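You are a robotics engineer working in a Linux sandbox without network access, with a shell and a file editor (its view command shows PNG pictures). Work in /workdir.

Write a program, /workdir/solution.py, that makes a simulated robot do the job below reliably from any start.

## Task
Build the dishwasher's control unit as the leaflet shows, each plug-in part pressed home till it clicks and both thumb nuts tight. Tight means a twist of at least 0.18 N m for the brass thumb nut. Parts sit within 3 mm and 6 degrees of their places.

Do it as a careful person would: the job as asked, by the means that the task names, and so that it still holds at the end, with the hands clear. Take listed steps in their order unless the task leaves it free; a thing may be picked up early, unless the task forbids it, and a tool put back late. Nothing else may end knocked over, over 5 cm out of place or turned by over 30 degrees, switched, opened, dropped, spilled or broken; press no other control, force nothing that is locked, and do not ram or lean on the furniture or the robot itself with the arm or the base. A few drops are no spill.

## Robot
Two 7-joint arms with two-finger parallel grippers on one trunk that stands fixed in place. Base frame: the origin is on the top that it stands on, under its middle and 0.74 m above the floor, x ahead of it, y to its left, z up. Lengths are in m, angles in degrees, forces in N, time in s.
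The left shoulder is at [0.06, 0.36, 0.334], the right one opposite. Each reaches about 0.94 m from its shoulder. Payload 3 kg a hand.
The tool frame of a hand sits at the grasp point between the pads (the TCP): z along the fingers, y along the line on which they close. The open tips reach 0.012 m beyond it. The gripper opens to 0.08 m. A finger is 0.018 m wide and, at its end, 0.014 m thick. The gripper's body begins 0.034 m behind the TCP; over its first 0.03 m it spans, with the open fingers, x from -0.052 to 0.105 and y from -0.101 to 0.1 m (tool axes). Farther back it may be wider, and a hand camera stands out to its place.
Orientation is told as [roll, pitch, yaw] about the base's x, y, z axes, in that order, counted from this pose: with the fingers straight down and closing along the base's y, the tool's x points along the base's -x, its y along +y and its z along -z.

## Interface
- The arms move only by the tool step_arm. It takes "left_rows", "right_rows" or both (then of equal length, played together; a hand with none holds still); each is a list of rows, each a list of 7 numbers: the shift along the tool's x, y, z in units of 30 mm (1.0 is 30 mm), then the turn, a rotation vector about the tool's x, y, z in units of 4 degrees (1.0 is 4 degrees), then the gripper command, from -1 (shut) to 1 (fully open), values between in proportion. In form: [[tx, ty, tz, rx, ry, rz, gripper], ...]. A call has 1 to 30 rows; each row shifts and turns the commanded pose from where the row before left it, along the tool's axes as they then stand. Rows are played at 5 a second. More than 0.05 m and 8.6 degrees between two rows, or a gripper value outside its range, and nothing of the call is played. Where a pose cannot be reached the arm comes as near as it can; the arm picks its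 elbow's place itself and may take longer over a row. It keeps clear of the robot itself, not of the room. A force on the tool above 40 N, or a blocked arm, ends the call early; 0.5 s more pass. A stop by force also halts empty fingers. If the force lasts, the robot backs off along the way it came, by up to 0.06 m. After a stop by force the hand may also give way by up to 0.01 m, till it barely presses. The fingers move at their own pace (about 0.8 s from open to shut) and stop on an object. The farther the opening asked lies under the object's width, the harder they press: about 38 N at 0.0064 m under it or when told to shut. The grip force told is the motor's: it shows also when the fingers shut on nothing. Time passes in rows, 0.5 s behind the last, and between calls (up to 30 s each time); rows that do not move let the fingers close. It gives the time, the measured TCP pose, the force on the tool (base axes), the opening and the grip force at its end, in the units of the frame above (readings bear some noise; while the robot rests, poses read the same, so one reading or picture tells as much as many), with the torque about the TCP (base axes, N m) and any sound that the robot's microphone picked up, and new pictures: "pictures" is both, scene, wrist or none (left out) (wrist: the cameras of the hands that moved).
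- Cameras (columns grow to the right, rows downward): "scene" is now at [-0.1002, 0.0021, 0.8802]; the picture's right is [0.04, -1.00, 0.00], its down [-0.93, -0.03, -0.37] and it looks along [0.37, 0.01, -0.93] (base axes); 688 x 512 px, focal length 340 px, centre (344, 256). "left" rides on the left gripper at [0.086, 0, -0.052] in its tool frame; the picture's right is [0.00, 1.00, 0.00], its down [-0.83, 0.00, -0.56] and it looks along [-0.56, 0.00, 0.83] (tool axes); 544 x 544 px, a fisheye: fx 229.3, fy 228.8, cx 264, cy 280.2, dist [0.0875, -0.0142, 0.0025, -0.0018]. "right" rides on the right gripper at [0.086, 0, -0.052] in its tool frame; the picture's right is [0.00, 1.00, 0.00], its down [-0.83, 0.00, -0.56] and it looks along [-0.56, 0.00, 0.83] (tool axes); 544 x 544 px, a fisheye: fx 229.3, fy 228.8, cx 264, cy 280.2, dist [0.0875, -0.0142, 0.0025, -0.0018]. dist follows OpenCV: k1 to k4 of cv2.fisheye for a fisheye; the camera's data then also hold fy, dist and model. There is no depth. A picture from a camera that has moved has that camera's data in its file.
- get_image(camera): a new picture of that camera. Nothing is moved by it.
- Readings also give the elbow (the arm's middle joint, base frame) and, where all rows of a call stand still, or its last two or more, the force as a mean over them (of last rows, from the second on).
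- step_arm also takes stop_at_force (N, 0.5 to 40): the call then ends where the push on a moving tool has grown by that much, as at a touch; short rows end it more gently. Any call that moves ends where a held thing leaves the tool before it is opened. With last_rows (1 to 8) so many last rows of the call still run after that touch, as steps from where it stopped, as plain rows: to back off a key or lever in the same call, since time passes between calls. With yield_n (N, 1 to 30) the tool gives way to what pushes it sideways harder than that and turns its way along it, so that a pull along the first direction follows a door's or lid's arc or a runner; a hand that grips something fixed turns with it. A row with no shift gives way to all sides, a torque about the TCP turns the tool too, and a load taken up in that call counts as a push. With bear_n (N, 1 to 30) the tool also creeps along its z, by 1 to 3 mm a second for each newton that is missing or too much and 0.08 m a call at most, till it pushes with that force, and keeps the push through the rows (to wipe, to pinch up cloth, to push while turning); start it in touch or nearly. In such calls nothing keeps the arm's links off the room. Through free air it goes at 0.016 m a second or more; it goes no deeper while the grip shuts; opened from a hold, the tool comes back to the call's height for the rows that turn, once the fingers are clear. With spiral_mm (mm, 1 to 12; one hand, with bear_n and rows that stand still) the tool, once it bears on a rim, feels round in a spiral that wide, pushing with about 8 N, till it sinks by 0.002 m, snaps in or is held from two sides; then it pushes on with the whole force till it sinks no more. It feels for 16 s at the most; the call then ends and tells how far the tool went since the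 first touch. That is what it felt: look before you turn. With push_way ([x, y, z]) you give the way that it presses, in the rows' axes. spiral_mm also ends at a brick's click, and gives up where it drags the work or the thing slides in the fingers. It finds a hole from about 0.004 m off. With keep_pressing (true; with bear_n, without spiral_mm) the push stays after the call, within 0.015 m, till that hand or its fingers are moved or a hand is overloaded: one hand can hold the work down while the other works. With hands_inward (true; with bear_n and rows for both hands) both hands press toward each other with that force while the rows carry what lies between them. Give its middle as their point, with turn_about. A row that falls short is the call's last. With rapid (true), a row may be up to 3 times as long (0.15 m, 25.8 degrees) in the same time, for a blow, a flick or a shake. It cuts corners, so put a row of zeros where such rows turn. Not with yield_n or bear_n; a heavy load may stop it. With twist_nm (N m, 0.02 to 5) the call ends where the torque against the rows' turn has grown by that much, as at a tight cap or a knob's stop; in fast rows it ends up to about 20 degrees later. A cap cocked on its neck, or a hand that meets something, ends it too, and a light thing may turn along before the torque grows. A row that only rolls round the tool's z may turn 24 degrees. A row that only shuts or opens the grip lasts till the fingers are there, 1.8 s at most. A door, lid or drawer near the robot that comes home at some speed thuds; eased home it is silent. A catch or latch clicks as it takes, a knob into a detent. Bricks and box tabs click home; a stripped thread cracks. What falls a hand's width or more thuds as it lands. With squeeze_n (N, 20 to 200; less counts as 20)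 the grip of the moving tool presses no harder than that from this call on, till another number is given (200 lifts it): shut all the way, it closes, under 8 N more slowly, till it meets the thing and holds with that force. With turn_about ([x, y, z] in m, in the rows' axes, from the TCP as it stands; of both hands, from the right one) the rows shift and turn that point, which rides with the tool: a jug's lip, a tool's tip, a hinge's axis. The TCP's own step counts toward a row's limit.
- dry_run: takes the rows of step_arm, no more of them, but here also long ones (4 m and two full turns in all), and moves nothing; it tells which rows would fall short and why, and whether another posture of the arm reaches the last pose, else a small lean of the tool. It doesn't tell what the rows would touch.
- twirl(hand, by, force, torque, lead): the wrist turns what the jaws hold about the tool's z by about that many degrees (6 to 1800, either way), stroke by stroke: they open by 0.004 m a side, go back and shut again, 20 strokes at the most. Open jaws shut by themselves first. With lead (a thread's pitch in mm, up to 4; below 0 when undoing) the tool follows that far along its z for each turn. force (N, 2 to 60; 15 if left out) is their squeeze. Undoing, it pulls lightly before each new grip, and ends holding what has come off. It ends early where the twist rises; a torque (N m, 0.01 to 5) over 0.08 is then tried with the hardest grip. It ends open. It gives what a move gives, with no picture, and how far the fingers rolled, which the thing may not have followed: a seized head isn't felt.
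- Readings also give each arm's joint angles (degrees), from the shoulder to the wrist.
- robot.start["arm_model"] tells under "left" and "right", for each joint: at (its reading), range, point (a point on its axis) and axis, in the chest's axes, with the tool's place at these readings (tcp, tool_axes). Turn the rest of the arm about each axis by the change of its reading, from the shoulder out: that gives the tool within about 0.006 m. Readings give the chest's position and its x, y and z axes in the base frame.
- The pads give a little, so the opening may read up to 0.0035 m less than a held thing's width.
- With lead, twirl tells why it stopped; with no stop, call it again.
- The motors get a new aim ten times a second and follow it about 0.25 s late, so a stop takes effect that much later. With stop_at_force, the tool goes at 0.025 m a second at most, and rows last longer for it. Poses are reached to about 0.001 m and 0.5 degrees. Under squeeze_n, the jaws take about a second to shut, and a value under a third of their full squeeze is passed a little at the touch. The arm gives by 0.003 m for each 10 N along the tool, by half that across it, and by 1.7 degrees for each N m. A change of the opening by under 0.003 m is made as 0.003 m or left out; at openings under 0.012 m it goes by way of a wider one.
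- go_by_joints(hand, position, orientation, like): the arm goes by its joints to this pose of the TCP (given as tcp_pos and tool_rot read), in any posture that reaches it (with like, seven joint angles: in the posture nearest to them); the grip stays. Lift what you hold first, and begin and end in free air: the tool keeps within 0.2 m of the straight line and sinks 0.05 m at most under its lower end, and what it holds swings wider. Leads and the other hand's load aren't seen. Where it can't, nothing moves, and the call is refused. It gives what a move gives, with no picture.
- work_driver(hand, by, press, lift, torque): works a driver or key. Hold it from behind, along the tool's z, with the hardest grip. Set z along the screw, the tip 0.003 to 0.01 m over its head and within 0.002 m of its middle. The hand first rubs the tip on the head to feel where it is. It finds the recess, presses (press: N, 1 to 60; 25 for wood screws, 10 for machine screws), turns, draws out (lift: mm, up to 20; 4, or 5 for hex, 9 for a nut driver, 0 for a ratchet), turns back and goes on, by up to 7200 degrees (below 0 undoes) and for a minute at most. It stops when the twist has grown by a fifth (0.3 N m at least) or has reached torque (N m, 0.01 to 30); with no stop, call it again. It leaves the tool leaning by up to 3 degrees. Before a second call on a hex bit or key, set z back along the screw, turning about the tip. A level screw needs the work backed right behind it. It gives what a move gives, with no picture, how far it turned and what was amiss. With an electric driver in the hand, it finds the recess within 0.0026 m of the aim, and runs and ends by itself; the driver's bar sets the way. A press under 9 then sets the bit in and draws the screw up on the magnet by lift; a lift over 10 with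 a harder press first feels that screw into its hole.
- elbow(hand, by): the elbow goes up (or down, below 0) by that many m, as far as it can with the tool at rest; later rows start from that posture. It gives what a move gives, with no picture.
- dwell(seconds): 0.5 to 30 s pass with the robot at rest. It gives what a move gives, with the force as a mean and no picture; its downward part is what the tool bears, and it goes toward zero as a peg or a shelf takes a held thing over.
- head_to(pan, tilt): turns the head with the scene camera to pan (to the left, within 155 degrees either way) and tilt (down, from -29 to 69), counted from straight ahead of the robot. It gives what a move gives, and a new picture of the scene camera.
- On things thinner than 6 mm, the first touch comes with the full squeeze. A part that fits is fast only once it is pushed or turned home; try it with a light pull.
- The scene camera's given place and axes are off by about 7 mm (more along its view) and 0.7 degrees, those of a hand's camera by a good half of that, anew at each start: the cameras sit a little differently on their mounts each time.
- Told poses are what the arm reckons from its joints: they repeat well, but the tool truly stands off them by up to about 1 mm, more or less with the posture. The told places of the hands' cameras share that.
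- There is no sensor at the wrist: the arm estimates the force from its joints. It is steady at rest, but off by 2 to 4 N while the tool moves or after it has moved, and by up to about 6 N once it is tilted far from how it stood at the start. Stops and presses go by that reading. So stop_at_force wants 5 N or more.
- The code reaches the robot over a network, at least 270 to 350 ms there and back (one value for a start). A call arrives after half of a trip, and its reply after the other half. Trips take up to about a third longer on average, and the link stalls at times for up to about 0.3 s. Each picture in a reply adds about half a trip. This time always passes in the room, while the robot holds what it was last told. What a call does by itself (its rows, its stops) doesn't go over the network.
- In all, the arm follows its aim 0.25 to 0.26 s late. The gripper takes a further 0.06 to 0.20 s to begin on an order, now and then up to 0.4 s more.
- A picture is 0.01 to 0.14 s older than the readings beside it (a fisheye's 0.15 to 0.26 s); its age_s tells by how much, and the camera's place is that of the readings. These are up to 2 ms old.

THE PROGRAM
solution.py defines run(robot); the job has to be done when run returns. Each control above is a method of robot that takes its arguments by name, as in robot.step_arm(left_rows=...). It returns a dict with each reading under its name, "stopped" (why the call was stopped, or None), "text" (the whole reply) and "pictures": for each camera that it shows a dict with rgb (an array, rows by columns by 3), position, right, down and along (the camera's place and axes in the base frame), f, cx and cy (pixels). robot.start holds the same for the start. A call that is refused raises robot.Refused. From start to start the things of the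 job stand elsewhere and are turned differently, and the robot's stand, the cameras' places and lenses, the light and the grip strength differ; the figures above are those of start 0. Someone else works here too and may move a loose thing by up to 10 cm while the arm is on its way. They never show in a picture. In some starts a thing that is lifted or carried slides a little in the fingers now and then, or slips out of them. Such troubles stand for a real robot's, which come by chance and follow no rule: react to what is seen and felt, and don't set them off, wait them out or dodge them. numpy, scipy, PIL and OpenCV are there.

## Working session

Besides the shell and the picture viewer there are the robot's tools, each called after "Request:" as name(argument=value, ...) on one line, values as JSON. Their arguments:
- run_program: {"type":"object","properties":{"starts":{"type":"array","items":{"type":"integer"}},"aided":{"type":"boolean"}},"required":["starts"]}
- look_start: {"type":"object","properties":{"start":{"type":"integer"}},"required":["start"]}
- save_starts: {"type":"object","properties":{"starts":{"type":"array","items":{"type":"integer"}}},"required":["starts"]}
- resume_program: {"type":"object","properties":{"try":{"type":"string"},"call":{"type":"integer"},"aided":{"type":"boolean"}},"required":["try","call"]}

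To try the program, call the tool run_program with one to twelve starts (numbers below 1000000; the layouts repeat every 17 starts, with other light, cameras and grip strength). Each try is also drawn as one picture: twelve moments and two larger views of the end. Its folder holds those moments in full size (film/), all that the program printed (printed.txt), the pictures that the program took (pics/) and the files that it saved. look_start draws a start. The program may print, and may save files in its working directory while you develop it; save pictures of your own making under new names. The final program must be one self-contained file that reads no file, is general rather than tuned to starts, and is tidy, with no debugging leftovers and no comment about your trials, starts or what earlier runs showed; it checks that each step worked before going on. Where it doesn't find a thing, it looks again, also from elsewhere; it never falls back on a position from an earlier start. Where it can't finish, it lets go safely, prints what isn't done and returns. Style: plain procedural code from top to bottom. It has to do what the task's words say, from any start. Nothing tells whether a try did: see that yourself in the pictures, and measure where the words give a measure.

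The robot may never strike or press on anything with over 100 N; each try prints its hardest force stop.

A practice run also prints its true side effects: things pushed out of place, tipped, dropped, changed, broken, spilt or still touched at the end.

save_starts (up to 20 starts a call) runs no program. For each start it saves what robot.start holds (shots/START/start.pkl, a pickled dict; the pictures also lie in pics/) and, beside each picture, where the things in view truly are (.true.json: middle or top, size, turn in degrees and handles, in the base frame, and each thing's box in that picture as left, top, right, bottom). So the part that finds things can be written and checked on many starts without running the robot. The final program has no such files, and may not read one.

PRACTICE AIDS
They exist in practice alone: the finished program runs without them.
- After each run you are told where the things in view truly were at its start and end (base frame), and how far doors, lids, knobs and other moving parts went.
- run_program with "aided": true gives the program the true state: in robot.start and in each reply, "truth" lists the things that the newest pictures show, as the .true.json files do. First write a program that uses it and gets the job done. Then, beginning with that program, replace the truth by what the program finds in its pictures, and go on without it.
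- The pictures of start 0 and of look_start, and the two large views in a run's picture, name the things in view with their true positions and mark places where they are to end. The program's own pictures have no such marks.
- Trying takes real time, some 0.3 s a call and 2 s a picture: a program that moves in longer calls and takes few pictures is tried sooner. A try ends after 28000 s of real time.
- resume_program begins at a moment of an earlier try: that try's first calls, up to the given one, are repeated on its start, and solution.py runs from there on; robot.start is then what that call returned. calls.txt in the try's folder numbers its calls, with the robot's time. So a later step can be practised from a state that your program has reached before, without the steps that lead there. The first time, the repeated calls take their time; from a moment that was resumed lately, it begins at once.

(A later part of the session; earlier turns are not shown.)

```bash
cd /workdir; cat build.sh; wc -l src/*.py; grep -n "note(\|checkpoint()\|resume()\|enough()" src/*.py | wc -l; cat ex/devlog.py | head -120
```

```text
#!/bin/bash
# ./build.sh [extra files]  -> solution.py
cd /workdir; cat src/*.py "$@" > solution.py; python3 -m py_compile solution.py
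   137 src/10_geometry.py
   110 src/20_robot.py
   109 src/30_things.py
   333 src/40_motion.py
    97 src/50_pictures.py
   152 src/55_board.py
   237 src/60_parts.py
    66 src/62_astray.py
   212 src/65_looking.py
   258 src/70_planning.py
   361 src/80_handling.py
    52 src/90_run.py
  2124 total
24

# ======== dev only
import pickle, os, json, time, glob, traceback
np.set_printoptions(precision=3, suppress=True, linewidth=200)
CFG = json.load(open('/workdir/cfg.json'))
DEV = dict(calls=0, shots={}, f=open('log.txt', 'w', buffering=1), g=open('swings.txt', 'w', buffering=1), t0=time.process_time())
def fmt(v, n): return ','.join('%.*f' % (n, x) for x in v)
def note(*a): print('   #', *[str(x).replace('np.float64', '') for x in a], file=DEV['f'])
PLAIN = ('stopped', 'text', 'time_s', 'truth', 'pictures', 'chest position', 'chest axes', 'head pan, tilt', 'taken')
def short(t): return t.split('(')[0] + 'touch' if 'changed by as much' in t else t
class Spy:
    def __init__(s, robot): s.r = robot; s.Refused = robot.Refused; s.start = robot.start
    def __getattr__(s, name):
        def call(**a):
            DEV['calls'] += 1
            if world['told']['time_s'] > CFG.get('until', 4500): raise TimeoutError('dev cap')
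            h = a.get('hand') or a.get('camera') or ('left' if 'left_rows' in a else 'right')
            q0 = joints(h)
            def swung(ok, q1):
                if name == 'go_by_joints': print(json.dumps([DEV['calls'], h, ok, list(q0), a['like'], list(q1), list(joints(OTHER[h])), opening(h)]), file=DEV['g'])
            try: r = getattr(s.r, name)(**a)
            except s.Refused as e:
                swung(0, q0); print(DEV['calls'], name, h, 'REFUSED', str(e)[:150], fmt(q0, 0), '->', fmt(a.get('like', []), 0), file=DEV['f']); raise
            swung(1, r.get(h + '_joint angles'))
            if name == 'get_image':
                rec = dict(shot=r['pictures'][h], hand=h, q={k: joints(k) for k in HANDS}, w=opening(h), tcp=tcp(h), load=world['load'][h], truth=r.get('truth'), board=world['board'], leaflet=world['leaflet'], mount=world['mount'], parts=[dict(p) for p in world['parts']], steps=list(world['steps']), call=DEV['calls'])
                os.makedirs('shots', exist_ok=True); fn = os.path.abspath('shots/%03d.pkl' % world['taken']); pickle.dump(rec, open(fn, 'wb')); DEV['shots'][world['taken']] = fn
                print(DEV['calls'], 'pic', world['taken'], h, file=DEV['f']); return r
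            rows = a.get(h + '_rows'); opts = ' '.join('%s=%s' % (k[:6], v) for k, v in a.items() if k not in ('hand', 'position', 'orientation', 'like') and not k.endswith('rows'))
            extra = {k: v for k, v in r.items() if k not in PLAIN and not k.startswith(('left_', 'right_')) and 'joints allow' not in k and not k.startswith('stopped in')}
            if 'time_s' in r:
                print(DEV['calls'], '%.0fs' % r['time_s'], name[:5], h[0], (len(rows), round(rows[-1][6], 2)) if rows else '', opts or '', 'p', fmt(np.array(r[h + '_tcp_pos']) * 1000, 1), 'r', fmt(r[h + '_tool_rot'], 1), 'F', fmt(r[h + '_force'], 0), 'T', fmt(r[h + '_wrist_torque'], 2), 'w %.1f' % (r[h + '_grip_width'] * 1000), 'STOP: %s' % short(r['stopped']) if r['stopped'] else '', extra or '', file=DEV['f'])
            else: print(DEV['calls'], name, r['text'][:200], file=DEV['f'])
            return r
        return call
def checkpoint():
    w = {k: v for k, v in world.items() if k not in ('robot', 'pictures', 'bare_board')}
    w['pictures'] = [p['number'] for p in world['pictures']]
    os.makedirs('cp', exist_ok=True); pickle.dump((w, DEV['shots'], DEV['calls']), open('cp/%04d.pkl' % DEV['calls'], 'wb'))
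    note('checkpoint call', DEV['calls'], 'cpu %.0f' % (time.process_time() - DEV['t0']), world['steps'][:1])
def bare(shots):
    world['bare_board'] = []; world.setdefault('in_air', dict(world['aim']))
    for n in range(14, 24):
        r = pickle.load(open(shots[n], 'rb')); p = picture_from(r['shot'], r['hand'], r['q'], r['w']); p['number'] = n; world['bare_board'].append(p)
    if 'at_first' not in world:
        w = pickle.load(open(sorted(glob.glob(os.path.dirname(shots[14]) + '/../cp/*.pkl'))[0], 'rb'))[0]; keep = world['parts']; world['parts'] = w['parts']; world['at_first'] = w['board'], part_solids(); world['parts'] = keep
def resume():
    if not CFG.get('resume') or world['told']['time_s'] < 1: return False
    w, DEV['shots'], DEV['calls'] = pickle.load(open('/workdir/runs/' + CFG['resume'], 'rb'))
    numbers = w.pop('pictures'); told = world['told']; world.update(w); world['told'].update({k: v for k, v in told.items() if k != 'pictures'})
    for n in numbers:
        r = pickle.load(open(DEV['shots'][n], 'rb')); p = picture_from(r['shot'], r['hand'], r['q'], r['w']); p['number'] = n; world['pictures'].append(p)
    bare(DEV['shots'])
    if 'only' in CFG: world['steps'] = [s for s in world['steps'] if s[0] in CFG['only']]
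    return True
def enough():
    DEV['n'] = DEV.get('n', 0) + 1
    return DEV['n'] > CFG.get('count', 99)
_run = run
def run(robot):
    try: _run(Spy(robot))
    except Exception: traceback.print_exc(file=DEV['f']); print(traceback.format_exc()[-600:])
    print('t', world['told']['time_s'], 'cpu %.0f' % (time.process_time() - DEV['t0']))

_put_in = put_in
def put_in(part, plan):
    "dev: drop the part over the board on purpose"
    key = (part['kind'], plan['seat'])
    if CFG.get('drop') and (len(world['steps']) + DEV.setdefault('odd', int(world['board'][1] > 0))) % 2 and DEV.setdefault('dropped', []).count(key) < CFG['drop']:
        DEV['dropped'].append(key); h = plan['hand']; g = np.random.default_rng(DEV['calls'])
        if g.random() < .6: glide(h, tcp(h)[0] + np.r_[g.normal(size=2) * .02, .02])
        load = world['load'][h]; let_go(h, plan['width'] + .012); world['load'][h] = load; note('DROP'); glide(h, width=0)
    return _put_in(part, plan)

if CFG.get('drop'):
    _fit = fit
    def fit(kind, seat):
        try: ok = _fit(kind, seat)
        except Stuck as e: ok = False; note('STUCK', e); withdraw()
        note('RESULT', kind, ok)
        if not ok:
            for p in world['parts']:
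                if p['kind'] == kind and p['state'] in ('missing', 'held'): p['state'] = 'gone'
        return True
    _search_board = search_board
    def search_board(part, least):
        _search_board(part, least)
        t = world['robot'].r.get_image(camera=world['active']).get('truth') or []
        word = part['kind'].split()[0] if part['kind'] != 'thumb nut' else 'nut'
        note('TRUE', [(x['centre'], x['yaw']) for x in (t['things'] if isinstance(t, dict) else t) if word in x['name']]); DEV['calls'] += 1
```

```bash
cd /workdir; cat src/80_handling.py
```

```text
# ---------------------------------------------------------------- handling the parts

TOUCH = 7.0
PRESSES = (14.0, 22.0, 30.0)
PITCH = 1.0 * MM
TIGHT = 0.28


def bar(hand, p, R):
    """Keeps later plans away from a tool pose that didn't work."""
    world["barred"].append((hand, p, R))


def tool_for(hand, p, R):
    """The tool's pose that puts the held part at this pose."""
    _, offset, tilt = world["load"][hand]
    return p - R @ tilt.T @ offset, R @ tilt.T


def held_pose(hand):
    (p, R), (_, offset, tilt) = tcp(hand), world["load"][hand]
    return p + R @ offset, R @ tilt


def height_over(hand, p):
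    return tcp(hand)[0][2] - p[2]


def snapped(reply):
    return any(sound in str(reply.get("heard")) for sound in ("snap", "click"))


def rise(hand, **options):
    """Takes the tool straight up to the level at which it last stood in free air."""
    return glide(hand, np.r_[world["aim"][hand][0][:2], world["in_air"][hand][0][2]], **options)


def let_go(hand, width):
    world["load"][hand] = None
    set_fingers(hand, width)


def refit(part, picture):
    spot, rest = spot_of(part)
    spot, strength = fit_spot(part["kind"], rest, spot, [picture], 0.003 if part["margin"] < 3 else 0.0045)
    (p,), (R,) = resting(part["kind"], rest, spot[None])
    note("refit", (p - part["p"]) / MM, round(strength, 2))
    part.update(p=p, R=R, margin=1.0)


def take_hold(part, plan):
    """Brings the fingers round a part and shuts them. Tells whether they hold it."""
    hand, (p, R), (p0, R0) = plan["hand"], plan["grasp"], (part["p"], part["R"])
    carried = hand_solids(plan["width"], plan["load"])
    if not route(hand, plan["before"], plan["after"], carried, surroundings(hand, part)) or not travel(hand, plan["before"]):
        note("no route")
        bar(hand, p, R)
        return False
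    above = world["in_air"][hand]
    set_fingers(hand, plan["gap"])
    picture = look(hand)
    if part["state"] == "loose":
        refit(part, picture)
    change = part["R"] @ R0.T
    if part["state"] == "missing" or norm(part["p"] - p0) > 0.005 or norm(spin_of(change)) > 8:
        return False
    p, R = part["p"] + change @ (p - p0), change @ R
    if not glide(hand, p + 0.6 * (above[0] - p), R, stop_at_force=TOUCH)["stopped"]:
        glide(hand, p, R, step=0.004, creep=0.004, stop_at_force=TOUCH)
    if norm(tcp(hand)[0] - p) > (0.006 if plan["rough"] else 0.003):
        note("blocked", (tcp(hand)[0] - p) / MM)
        glide(hand, *above)
        bar(hand, p, R)
        part["state"] = "missing" if part["state"] == "astray" else "loose"
        return False
    set_fingers(hand, 0)
    if not (0.008 if plan["rough"] else plan["width"] - 0.005) < opening(hand) < plan["width"] + 0.004:
        note("wrong width", opening(hand))
        if opening(hand) < 0.004:
            world["empty"].append(part["p"])
        set_fingers(hand, plan["gap"])
        glide(hand, *above)
        bar(hand, p, R)
        part["state"] = "missing"
        return False
    (p, R), tilt = tcp(hand), plan["load"][2]
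    world["load"][hand] = (part["kind"], R.T @ (part["p"] - p) * [1, 0, 1], tilt)
    part.update(state="held", R=R @ tilt)
    return True


def set_down(part, plan, goal, certain):
    """Lowers the held part onto the table and lets go; if something is in the way, it is lifted again.

    If it isn't certain how the part then stands, it is looked for anew."""
    hand, above = plan["hand"], world["in_air"][plan["hand"]]
    p, R = tool_for(hand, *goal)
    glide(hand, np.r_[p[:2], tcp(hand)[0][2]], R)
    if not glide(hand, p + 0.012 * UP, stop_at_force=TOUCH)["stopped"]:
        glide(hand, p - 0.003 * UP, step=CREEP_STEP, stop_at_force=5)
    note("down", (tcp(hand)[0] - p) / MM)
    if height_over(hand, p) > (0.008 if certain else 0.02):
        bar(hand, p, R)
        rise(hand)
        return
    tipped = (goal[1].T @ UP) @ (part["R"].T @ UP) < 0.7
    part.update(state="loose" if certain else "missing", p=np.r_[held_pose(hand)[0][:2], goal[0][2]], R=goal[1],
                margin=2.0, since=world["taken"], top_known=not (tipped and KINDS[part["kind"]]["mark"]), fell=False)
    let_go(hand, plan["width"] + 0.01)
    if norm(above[0][:2] - p[:2]) > 0.02:
        glide(hand, *above)
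    else:
        rise(hand)
    picture = look(hand)
    if part["state"] == "loose":
        refit(part, picture)


def push(hand, force, **options):
    """Bears straight down with this force. Tells whether something snapped in."""
    return snapped(glide(hand, rests=6, bear_n=force, push_way=(-UP @ tcp(hand)[1]).tolist(), **options))


def lower(hand, p, R, entry):
    """Lowers the held part towards the tool position p till it touches; its hole begins at entry above p.

    Tells whether the part snapped in."""
    glide(hand, np.r_[p[:2], tcp(hand)[0][2]], R)
    reply = glide(hand, p + (entry + 0.008) * UP, step=0.012, stop_at_force=TOUCH)
    if not reply["stopped"]:
        reply = glide(hand, p - 0.003 * UP, step=0.0015 if entry < 0.03 else 0.003, stop_at_force=TOUCH)
    note("first stop", (tcp(hand)[0] - p) / MM)
    return snapped(reply)


def feel_in(hand, p, heights):
    """Feels for the hole in a narrow and then a wide spiral, while the tool stays over these heights above p.

    Tells whether the part snapped in."""
    for width, height in zip((4, 8), heights):
        if height_over(hand, p) > height and push(hand, PRESSES[0], spiral_mm=width):
            return True
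        note("spiral", (tcp(hand)[0] - p) / MM)
    return False


def press_from_above(hand, top, R):
    """Presses on a part's top with the shut finger tips, ever harder. Tells whether it snapped in."""
    glide(hand, np.r_[top[:2], world["in_air"][hand][0][2]], tool(heading(-R[:, 0])))
    if not set_fingers(hand, 0.006):
        return False
    home = snapped(glide(hand, top + 0.011 * UP, step=0.004, creep=0.012, stop_at_force=TOUCH))
    home = home or any(push(hand, force) for force in PRESSES)
    if not home:
        glide(hand, tcp(hand)[0] + 0.002 * UP)
        home = snapped(glide(hand, top - 0.003 * UP, step=0.0007, stop_at_force=35))
    note("finger tips", home, (tcp(hand)[0] - top) / MM)
    rise(hand)
    return home


def plug_in(part, plan, p, R):
    """Presses the held part into its socket till it snaps, at need with the finger tips from above."""
    hand, entry = plan["hand"], RIM_TOP - BOARD_TOP
    home = lower(hand, p, R, entry) or (height_over(hand, p) < entry - 0.0013 and push(hand, PRESSES[0]))
    home = home or feel_in(hand, p, [entry - 0.0022, entry - 0.0015])
    if not home and height_over(hand, p) > entry + 0.006:
        return False
    home = home or any(push(hand, force) for force in PRESSES[1:])
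    note("pressed", home, (tcp(hand)[0] - p) / MM)
    if not home and height_over(hand, p) > entry - 0.0015:
        return False
    top = seat_pose(part["kind"], plan["seat"])[0] + size_of(part["kind"])[2] / 2 * UP
    grip, load = tcp(hand), world["load"][hand]
    let_go(hand, plan["width"] + 0.004)
    rise(hand)
    if home or press_from_above(hand, top, R):
        return True
    glide(hand, np.r_[grip[0][:2], tcp(hand)[0][2]], grip[1])
    set_fingers(hand, plan["width"] + 0.005)
    glide(hand, grip[0], step=0.004, stop_at_force=TOUCH)
    world["load"][hand] = load
    set_fingers(hand, 0)
    return holds_fast(plan)


def holds_fast(plan):
    """Pulls lightly at a part in its socket. If it stays, it is pressed home and let go."""
    hand = plan["hand"]
    if not glide(hand, tcp(hand)[0] + 0.008 * UP, step=0.001, stop_at_force=6)["stopped"]:
        return False
    note("holds fast")
    push(hand, PRESSES[1])
    let_go(hand, plan["width"] + 0.004)
    rise(hand)
    return True


def slip_over(part, plan, p, R):
    """Lowers the held spacer or guard over the studs and lets go. Tells whether it is down."""
    hand, entry = plan["hand"], STUD_TOP - LEVELS.get(part["kind"], BOARD_TOP)
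    lower(hand, p, R, entry)
    feel_in(hand, p, [0.006, 0.006])
    if not -0.0025 < height_over(hand, p) < 0.01:
        return False
    let_go(hand, plan["width"] + 0.006)
    rise(hand)
    return True


def screw_on(part, plan, p, R):
    """Sets the held nut on its stud and turns it down till twice in a row it takes a tight nut's twist.

    Tells whether it is on the stud."""
    hand, gap = plan["hand"], plan["width"] + 0.012
    lower(hand, p, R, STUD_TOP - LEVELS["thumb nut"])
    feel_in(hand, p, [0.011, 0.014])
    if not 0.003 < height_over(hand, p) < 0.014:
        return False
    start, turns, stops = tcp(hand)[0], 0.0, 0
    world["load"][hand] = None
    for _ in range(9):
        reply = command("twirl", hand=hand, by=540, lead=PITCH / MM, torque=TIGHT, force=30)
        turns += reply.get("fingers rolled", 0) / 360
        stops = stops + 1 if "torque" in str(reply["stopped"]) and turns > 4.5 else 0
        note("twirl", round(turns, 1), stops, (tcp(hand)[0] - p) / MM)
        world["aim"][hand] = tcp(hand)
        level = np.clip(start[2] - turns * PITCH, p[2], p[2] + 0.007)
        glide(hand, np.r_[start[:2], level], R @ turn(2, -15), gap)
        if stops == 2:
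            break
    set_fingers(hand, 0)
    is_there = opening(hand) > plan["width"] / 2
    glide(hand, R=R @ turn(2, 15), twist_nm=1.6 * TIGHT)
    set_fingers(hand, gap)
    rise(hand)
    if is_there and not stops:
        world["doubts"].append("a thumb nut was turned down, but wasn't felt to be tight")
    return is_there


def check_board(picture):
    """Corrects the board's place by this picture. Tells whether it shows the board well enough."""
    for reach in (0.005, 0.012):
        spot = locate_board(picture, world["board"], reach)
        note("board", None if spot is None else (spot - world["board"]) / [MM, MM, 1])
        if spot is not None:
            set_board(spot)
            return True
    return False


def put_in(part, plan):
    """Fits the held part. If that fails, it is lifted off again."""
    hand, kind, yaw = plan["hand"], part["kind"], world["board"][2]
    if not (check_board(look(hand)) or world["board_checked"] or kind == "thumb nut"):
        return
    goal = seat_pose(kind, plan["seat"])[0], turn(2, world["board"][2] - yaw) @ plan["goal"][1]
    fitting = {"spacer": slip_over, "guard": slip_over, "thumb nut": screw_on}.get(kind, plug_in)
    if fitting(part, plan, *tool_for(hand, *goal)):
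        part.update(state="fitted", p=goal[0], R=goal[1], margin=0.3)
        check_board(look(hand))
    elif world["load"][hand]:
        rise(hand, step=0.012)
    else:
        part.update(state="missing", p=goal[0], fell=True)


def put_aside(part, plan):
    """Sets the held part down where it was taken, or else at any free place on the table."""
    hand, shape = plan["hand"], hand_solids(plan["width"] + 0.01)
    if not part.get("fell") and swing(hand, plan["before"]):
        set_down(part, plan, (part["p"], part["R"]), False)
    for *middle, yaw, _ in table_goals(part, plan["seat"], 2)(part["R"])[::5] if part["state"] == "held" else []:
        goal = np.array(middle), turn(2, yaw) @ part["R"]
        way = way_in(hand, *tool_for(hand, *goal), shape, surroundings(hand), HOVER, True)
        if way and swing(hand, way[1]):
            set_down(part, plan, goal, False)
        if part["state"] != "held":
            return


def move(part, plan):
    """Carries out a plan. A part that can't be brought to its goal is put aside; one that slips out is missing."""
    hand, in_socket = plan["hand"], part["state"] == "astray" and plan["final"] and KINDS[part["kind"]]["mark"]
    if not take_hold(part, plan):
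        return
    try:
        if in_socket and holds_fast(plan):
            part.update(state="fitted", p=plan["goal"][0], R=plan["goal"][1], margin=0.3)
            return
        glide(hand, *world["in_air"][hand], step=0.012)
        arrived = swing(hand, plan["after"])
        if not arrived:
            bar(hand, *tool_for(hand, *plan["goal"]))
        elif plan["final"]:
            put_in(part, plan)
        else:
            set_down(part, plan, plan["goal"], not plan["rough"])
        if part["state"] == "held":
            note("put back", arrived)
            put_aside(part, plan)
            world.update(board_checked=False, board_doubted=world["board_doubted"] or arrived)
    except Dropped:
        note("lost", held_pose(hand)[0])
        part.update(state="missing", p=held_pose(hand)[0] * [1, 1, 0], fell=True)
        world["load"][hand] = None
        glide(hand, *world["in_air"][hand])
        set_fingers(hand, FULL_OPENING)


def plan_rescue(part, seat):
    """A plan for a part that fell on the board: it is fitted if it stands in its seat, else taken to the table."""
    p, R = seat_pose(part["kind"], seat)
    if norm((part["p"] - p)[:2]) > 0.004 or abs(part["R"][2, 2]) < 0.96 or world["rescues"] > 1:
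        return plan_shifting(part, seat)
    world["rescues"] += 1
    if not KINDS[part["kind"]]["round"] and abs(part["R"][:, 0] @ R[:, 0]) < 0.98:
        return plan_shifting(part, seat)
    part.update(p=np.r_[p[:2], part["p"][2]], R=R)
    if part["kind"] in ("spacer", "guard") and norm(part["p"] - p) < 0.006:
        part.update(state="fitted", p=p, margin=0.3)
        return None
    return plan_fitting(part, seat)


def fit(kind, seat):
    """Gets a part of this kind into its seat. Tells whether it is there."""
    world.update(barred=[], empty=[], board_checked=False, rescues=0, searches=0)
    idle = 0
    for _ in range(45):
        checkpoint()
        if world["board_doubted"]:
            world["board_doubted"] = False
            world["board_checked"] = find_board_again()
        find_missing(kind)
        choices = [part for part in world["parts"] if part["kind"] == kind and part["state"] in ("loose", "astray")]
        choices.sort(key=lambda part: (part["state"] == "loose", not is_upright(part),
                                       norm(part["p"] - seat_pose(kind, seat)[0])))
        for part in choices:
            if part["state"] == "loose" and not part["top_known"]:
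                inspect(part)
            planner = {"loose": plan_move, "astray": plan_rescue}.get(part["state"])
            plan = planner and planner(part, seat)
            note("plan", kind, seat, part["p"], part["R"][:, 2].round(1), plan and (plan["hand"], plan["final"], plan["rough"] and "rough", round(plan["cost"], 1)))
            if plan:
                move(part, dict(plan, seat=seat))
            if part["state"] == "fitted":
                return True
            if plan or part["state"] == "missing":
                break
        else:
            idle += not world["barred"]
            world["barred"] = []
            if idle == 3:
                return False
        if any(world["load"].values()):
            raise Stuck("there is no free place for the part in the hand")
    return False
```

```bash
cd /workdir; cat src/90_run.py; cat src/65_looking.py
```

```text
# ---------------------------------------------------------------- the job

def build():
    """Finds the things and fits the parts in the leaflet's order, as far as that goes."""
    if not resume():
        for hand in HANDS:
            p, R = tcp(hand)
            glide(hand, np.r_[p[:2], max(p[2], 0.33)])
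        if not take_stock():
            raise Stuck("the board and the leaflet can't be found")
        find_missing()
    while world["steps"] and not enough():
        if not fit(*world["steps"][0]):
            raise Stuck(f"the {world['steps'][0][0]} can't be found or fitted")
        world["steps"].pop(0)
    checkpoint()


def withdraw():
    """Sets down what a hand still holds right below it, lets go and takes both hands away."""
    for hand in HANDS:
        if world["load"][hand]:
            world["load"][hand] = None
            glide(hand, tcp(hand)[0] * [1, 1, 0] + 0.013 * UP, step=0.005, stop_at_force=TOUCH)
            set_fingers(hand, min(opening(hand) + 0.01, FULL_OPENING))
        if tcp(hand)[0][2] < world["in_air"][hand][0][2] - 0.005:
            rise(hand, stop_at_force=TOUCH)
    world["bumps"] = 0
    for hand in sorted(HANDS, key=lambda hand: hand != world["active"]):
        park(hand)


def run(robot):
    world.clear()
    world.update(robot=robot, told=dict(robot.start), board=None, leaflet=None, active="left", pictures=[], taken=0,
                 barred=[], empty=[], searches=0, bumps=0, board_doubted=False, doubts=[], random=np.random.default_rng(1),
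                 load={hand: None for hand in HANDS}, grip={hand: 1.0 for hand in HANDS},
                 mount={hand: np.zeros(6) for hand in HANDS})
    world.update(aim={hand: tcp(hand) for hand in HANDS}, in_air={hand: tcp(hand) for hand in HANDS})
    world["steps"] = [(kind, seat) for kind in KINDS for seat in KINDS[kind]["seats"]]
    world["parts"] = [dict(kind=kind, state="missing") for kind, _ in world["steps"]]
    try:
        build()
    except (Stuck, robot.Refused) as reason:
        print(f"Stopped: {reason}.")
    withdraw()
    for doubt in world["doubts"]:
        print(f"Not sure: {doubt}.")
    if world["steps"]:
        print("Not done:", ", ".join(kind for kind, _ in world["steps"]))
    else:
        print("All parts are fitted.")
# ---------------------------------------------------------------- looking round and keeping track

# For the left camera, mirrored for the right: the place looked at (x, y), the yaw and the dip of the view.
SURVEY = ((0.52, 0.42, 0, 80), (0.56, 0.14, 0, 75), (0.36, 0.02, -90, 85), (0.3, 0.25, -45, 88),
          (0.13, 0.08, -110, 85), (-0.02, 0.14, -110, 80), (0.27, 0.47, 60, 85))
# Distance, dip and yaw of the views of the board that show how a camera sits.
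BOARD_VIEWS = ((0.26, 85, -45), (0.19, 62, -130), (0.19, 62, -45), (0.19, 62, 40), (0.2, 88, 0))
SIDE = {"left": 1, "right": -1}
NEARBY_YAWS = np.array([0, -15, 15, -30, 30])
ALL_YAWS = np.arange(0, 360, 30)
MOST_SEARCHES = 4
AS_DELIVERED = {kind: ["standing"] if kind in ("buzzer", "heater relay", "spacer", "guard", "thumb nut") else ["lying"]
                for kind in KINDS}


def loose_parts():
    return [part for part in world["parts"] if part["state"] == "loose"]


def missing_parts():
    return [part for part in world["parts"] if part["state"] == "missing"]


def missing_kinds():
    return sorted({part["kind"] for part in missing_parts()})


def pictures_since(number):
    return [picture for picture in world["pictures"] if picture["number"] >= number]


def in_plain_sight(part, picture):
    corners = part["p"] + (lattice(*[[-0.4, 0.4]] * 3) * size_of(part["kind"])) @ part["R"].T
    others = np.r_[part_solids(part), furnishings(), loads()]
    return sees(picture, corners).all() and not hidden(camera(picture)[0], corners, others).any()


def look(hand):
    """Takes a picture, and marks the parts as missing that it should show but doesn't."""
    picture = take_picture(hand)
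    picture["number"] = world["taken"]
    world.update(taken=world["taken"] + 1, pictures=world["pictures"][-29:] + [picture])
    for part in loose_parts():
        if norm(camera(picture)[0] - part["p"]) < 0.33 and in_plain_sight(part, picture):
            spot, rest = spot_of(part)
            if fit_spot(part["kind"], rest, spot, [picture])[1] < 0.8:
                part["state"] = "missing"
                note("gone", part["kind"], part["p"])
    return picture


def look_at(target, ranges, dips, yaws, hands=HANDS):
    """Takes a camera to where it sees the target, and gives its picture; None if there is no such place."""
    for hand, q in viewpoint(target, ranges, dips, yaws, hands)[:8]:
        if travel(hand, q):
            return look(hand)
    return None


def survey(shift=0.0):
    """Pictures of the whole table from above."""
    first = world["taken"]
    for hand in sorted(HANDS, key=lambda hand: hand != world["active"]):
        for x, y, yaw, dip in SURVEY:
            look_at(np.array([x + shift, SIDE[hand] * (y + shift), 0]), (0.4, 0.43, 0.46), (dip, dip - 10),
                    SIDE[hand] * (yaw + NEARBY_YAWS), (hand,))
    return pictures_since(first)


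def look_around(centre, distance, hands=HANDS):
    """Pictures of one place from above and from three sides."""
    first = world["taken"]
    for yaw in (-100, 0, 100):
        look_at(centre * [1, 1, 0], (distance, distance + 0.05), (72, 85, 60), yaw + 1.5 * NEARBY_YAWS, hands)
    return pictures_since(first)


def set_board(spot):
    """Notes where the board lies, and with it the parts on it."""
    (p0, R0), (p1, R1) = flat_pose(world["board"]), flat_pose(spot)
    for part in world["parts"]:
        if part["state"] == "fitted":
            part.update(p=p1 + R1 @ R0.T @ (part["p"] - p0), R=R1 @ R0.T @ part["R"])
    world["board"] = spot


def find_board_again(hands=HANDS):
    for distance in (0.28, 0.36):
        pictures = look_around(on_board([0, 0, 0]), distance, hands)
        patch = green_patch(pictures) if pictures else None
        if patch is not None:
            patch[2] = world["board"][2] + (patch[2] - world["board"][2] + 90) % 180 - 90
        for start in [world["board"]] + ([] if patch is None else [patch, patch + [0, 0, 180]]):
            for picture in pictures:
                spot = locate_board(picture, start, 0.012)
                if spot is not None:
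                    set_board(spot)
                    return True
        if patch is not None and (abs(patch - world["board"]) > [0.007, 0.007, 4]).any():
            set_board(patch)
    return False


def take_stock():
    """Finds the leaflet, the board and the parts, and how the cameras sit. Tells whether it can go on."""
    for shift in (0, 0.03, 0.06):
        first = world["taken"]
        world["leaflet"] = None
        pictures = survey(shift)
        leaflet = find_leaflet(pictures)
        world.update(leaflet=leaflet, board=np.zeros(3))
        board = None if leaflet is None else green_patch(pictures)
        if board is None:
            continue
        world["board"] = board
        for hand in sorted(HANDS, key=lambda hand: hand != world["active"]):
            for distance, dip, yaw in BOARD_VIEWS:
                look_at(on_board([0, 0, BOARD_TOP]), distance + np.array([0, 0.03, 0.06]),
                        (dip, dip + (10 if dip < 80 else -10)), SIDE[hand] * (yaw + NEARBY_YAWS), (hand,))
        world["bare_board"] = pictures_since(first)[len(pictures):]
        if calibrate(world["bare_board"], pictures, board):
            world["leaflet"] = None
            again = find_leaflet(pictures)
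            world["leaflet"] = leaflet if again is None else again
            adopt(sightings(KINDS, AS_DELIVERED.get, pictures_since(first), WORK_AREA), first)
            world["at_first"] = world["board"], part_solids()
            return True
    return False


def search_table(place, distance):
    """Looks for the missing parts on the table round this place."""
    first = world["taken"]
    pictures = look_around(place, distance)
    area = [(x - 0.6 * distance - 0.03, x + 0.6 * distance + 0.03) for x in place[:2]]
    if pictures:
        adopt(sightings(missing_kinds(), any_rest, pictures, area), first)


def search_everywhere(shift):
    """Looks over the whole table for the missing parts, and then more closely where one may be."""
    first = world["taken"]
    found = sightings(missing_kinds(), any_rest, survey(shift), WORK_AREA)
    adopt(found, first)
    visited = []
    for _, kind, p, R in found:
        if len(visited) < 4 and is_wanted(kind, p, R) and all(norm(p - place) > 0.06 for place in visited):
            visited.append(p)
            search_table(p, 0.24)


def search_board(part, least_merit):
    """Looks for a missing part on the board, by comparing it with the pictures of the bare board."""
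    pairs = []
    for old in sorted(world["bare_board"], key=lambda picture: picture["hand"] != world["active"]):
        hand, q = old["hand"], old["joints"]
        if clearance(whole_arm(hand, q)[5:], surroundings(hand)) > 0.004 and travel(hand, q):
            pairs.append((old, look(hand)))
    if len(pairs) < 3:
        return
    spots = [spot for spot in (locate_board(new, world["board"], 0.012) for _, new in pairs) if spot is not None]
    if spots:
        set_board(np.median(spots, 0))
    p, R, merit, filled = stray_pose(part["kind"], [(new, change_map(part["kind"], old, new)) for old, new in pairs])
    note("stray", part["kind"], p, R[:, 2].round(2), round(merit, 2), round(filled, 2), [new["number"] for _, new in pairs])
    if filled > 0.25 and merit > least_merit:
        part.update(state="astray", p=p, R=R, margin=2.0)


def find_missing(kind=None):
    """Looks for the missing parts near where they were, and everywhere while one of this kind is needed."""
    def needed():
        return [part for part in missing_parts() if kind in (None, part["kind"])]

    for part in missing_parts():
        if part["state"] == "missing" and "p" in part and (not part.get("sought") or part["kind"] == kind):
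            part["sought"] = True
            search_table(part["p"], 0.24)
            if part["state"] == "missing" and part.get("fell") and norm(part["p"] - on_board([0, 0, 0])) < 0.25:
                search_board(part, 2.5)
            if part["state"] == "missing":
                search_table(part["p"], 0.3)
    for least_merit in (2.5, 1.5):
        if needed():
            if world["searches"] == MOST_SEARCHES:
                raise Stuck(f"a {needed()[0]['kind']} can't be found")
            world["searches"] += 1
            search_everywhere(world["random"].uniform(0, 0.07))
        for part in needed():
            if part.get("fell"):
                search_board(part, least_merit)


def inspect(part):
    """Looks at a part from more sides till it is clear which way its top points."""
    viewed = []
    for _ in range(5):
        options = read_top(part, pictures_since(part["since"]))
        if part["top_known"] or part["state"] != "loose":
            break
        picture = None
        for option in sorted(options, key=lambda option: option["seen"] > 0.8):
            top = option["R"][:, 2]
            if picture is None and top[2] > -0.7 and not any(top @ way > 0.7 for way in viewed):
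                viewed.append(top)
                dips, yaws = ((65, 80), ALL_YAWS) if top[2] > 0.7 else ((42, 52, 62), heading(-top) + 1.5 * NEARBY_YAWS)
                picture = look_at(part["p"], (0.14, 0.17, 0.21), dips, yaws)
        if picture is None or part["state"] != "loose":
            break
    part["top_known"] = True
```

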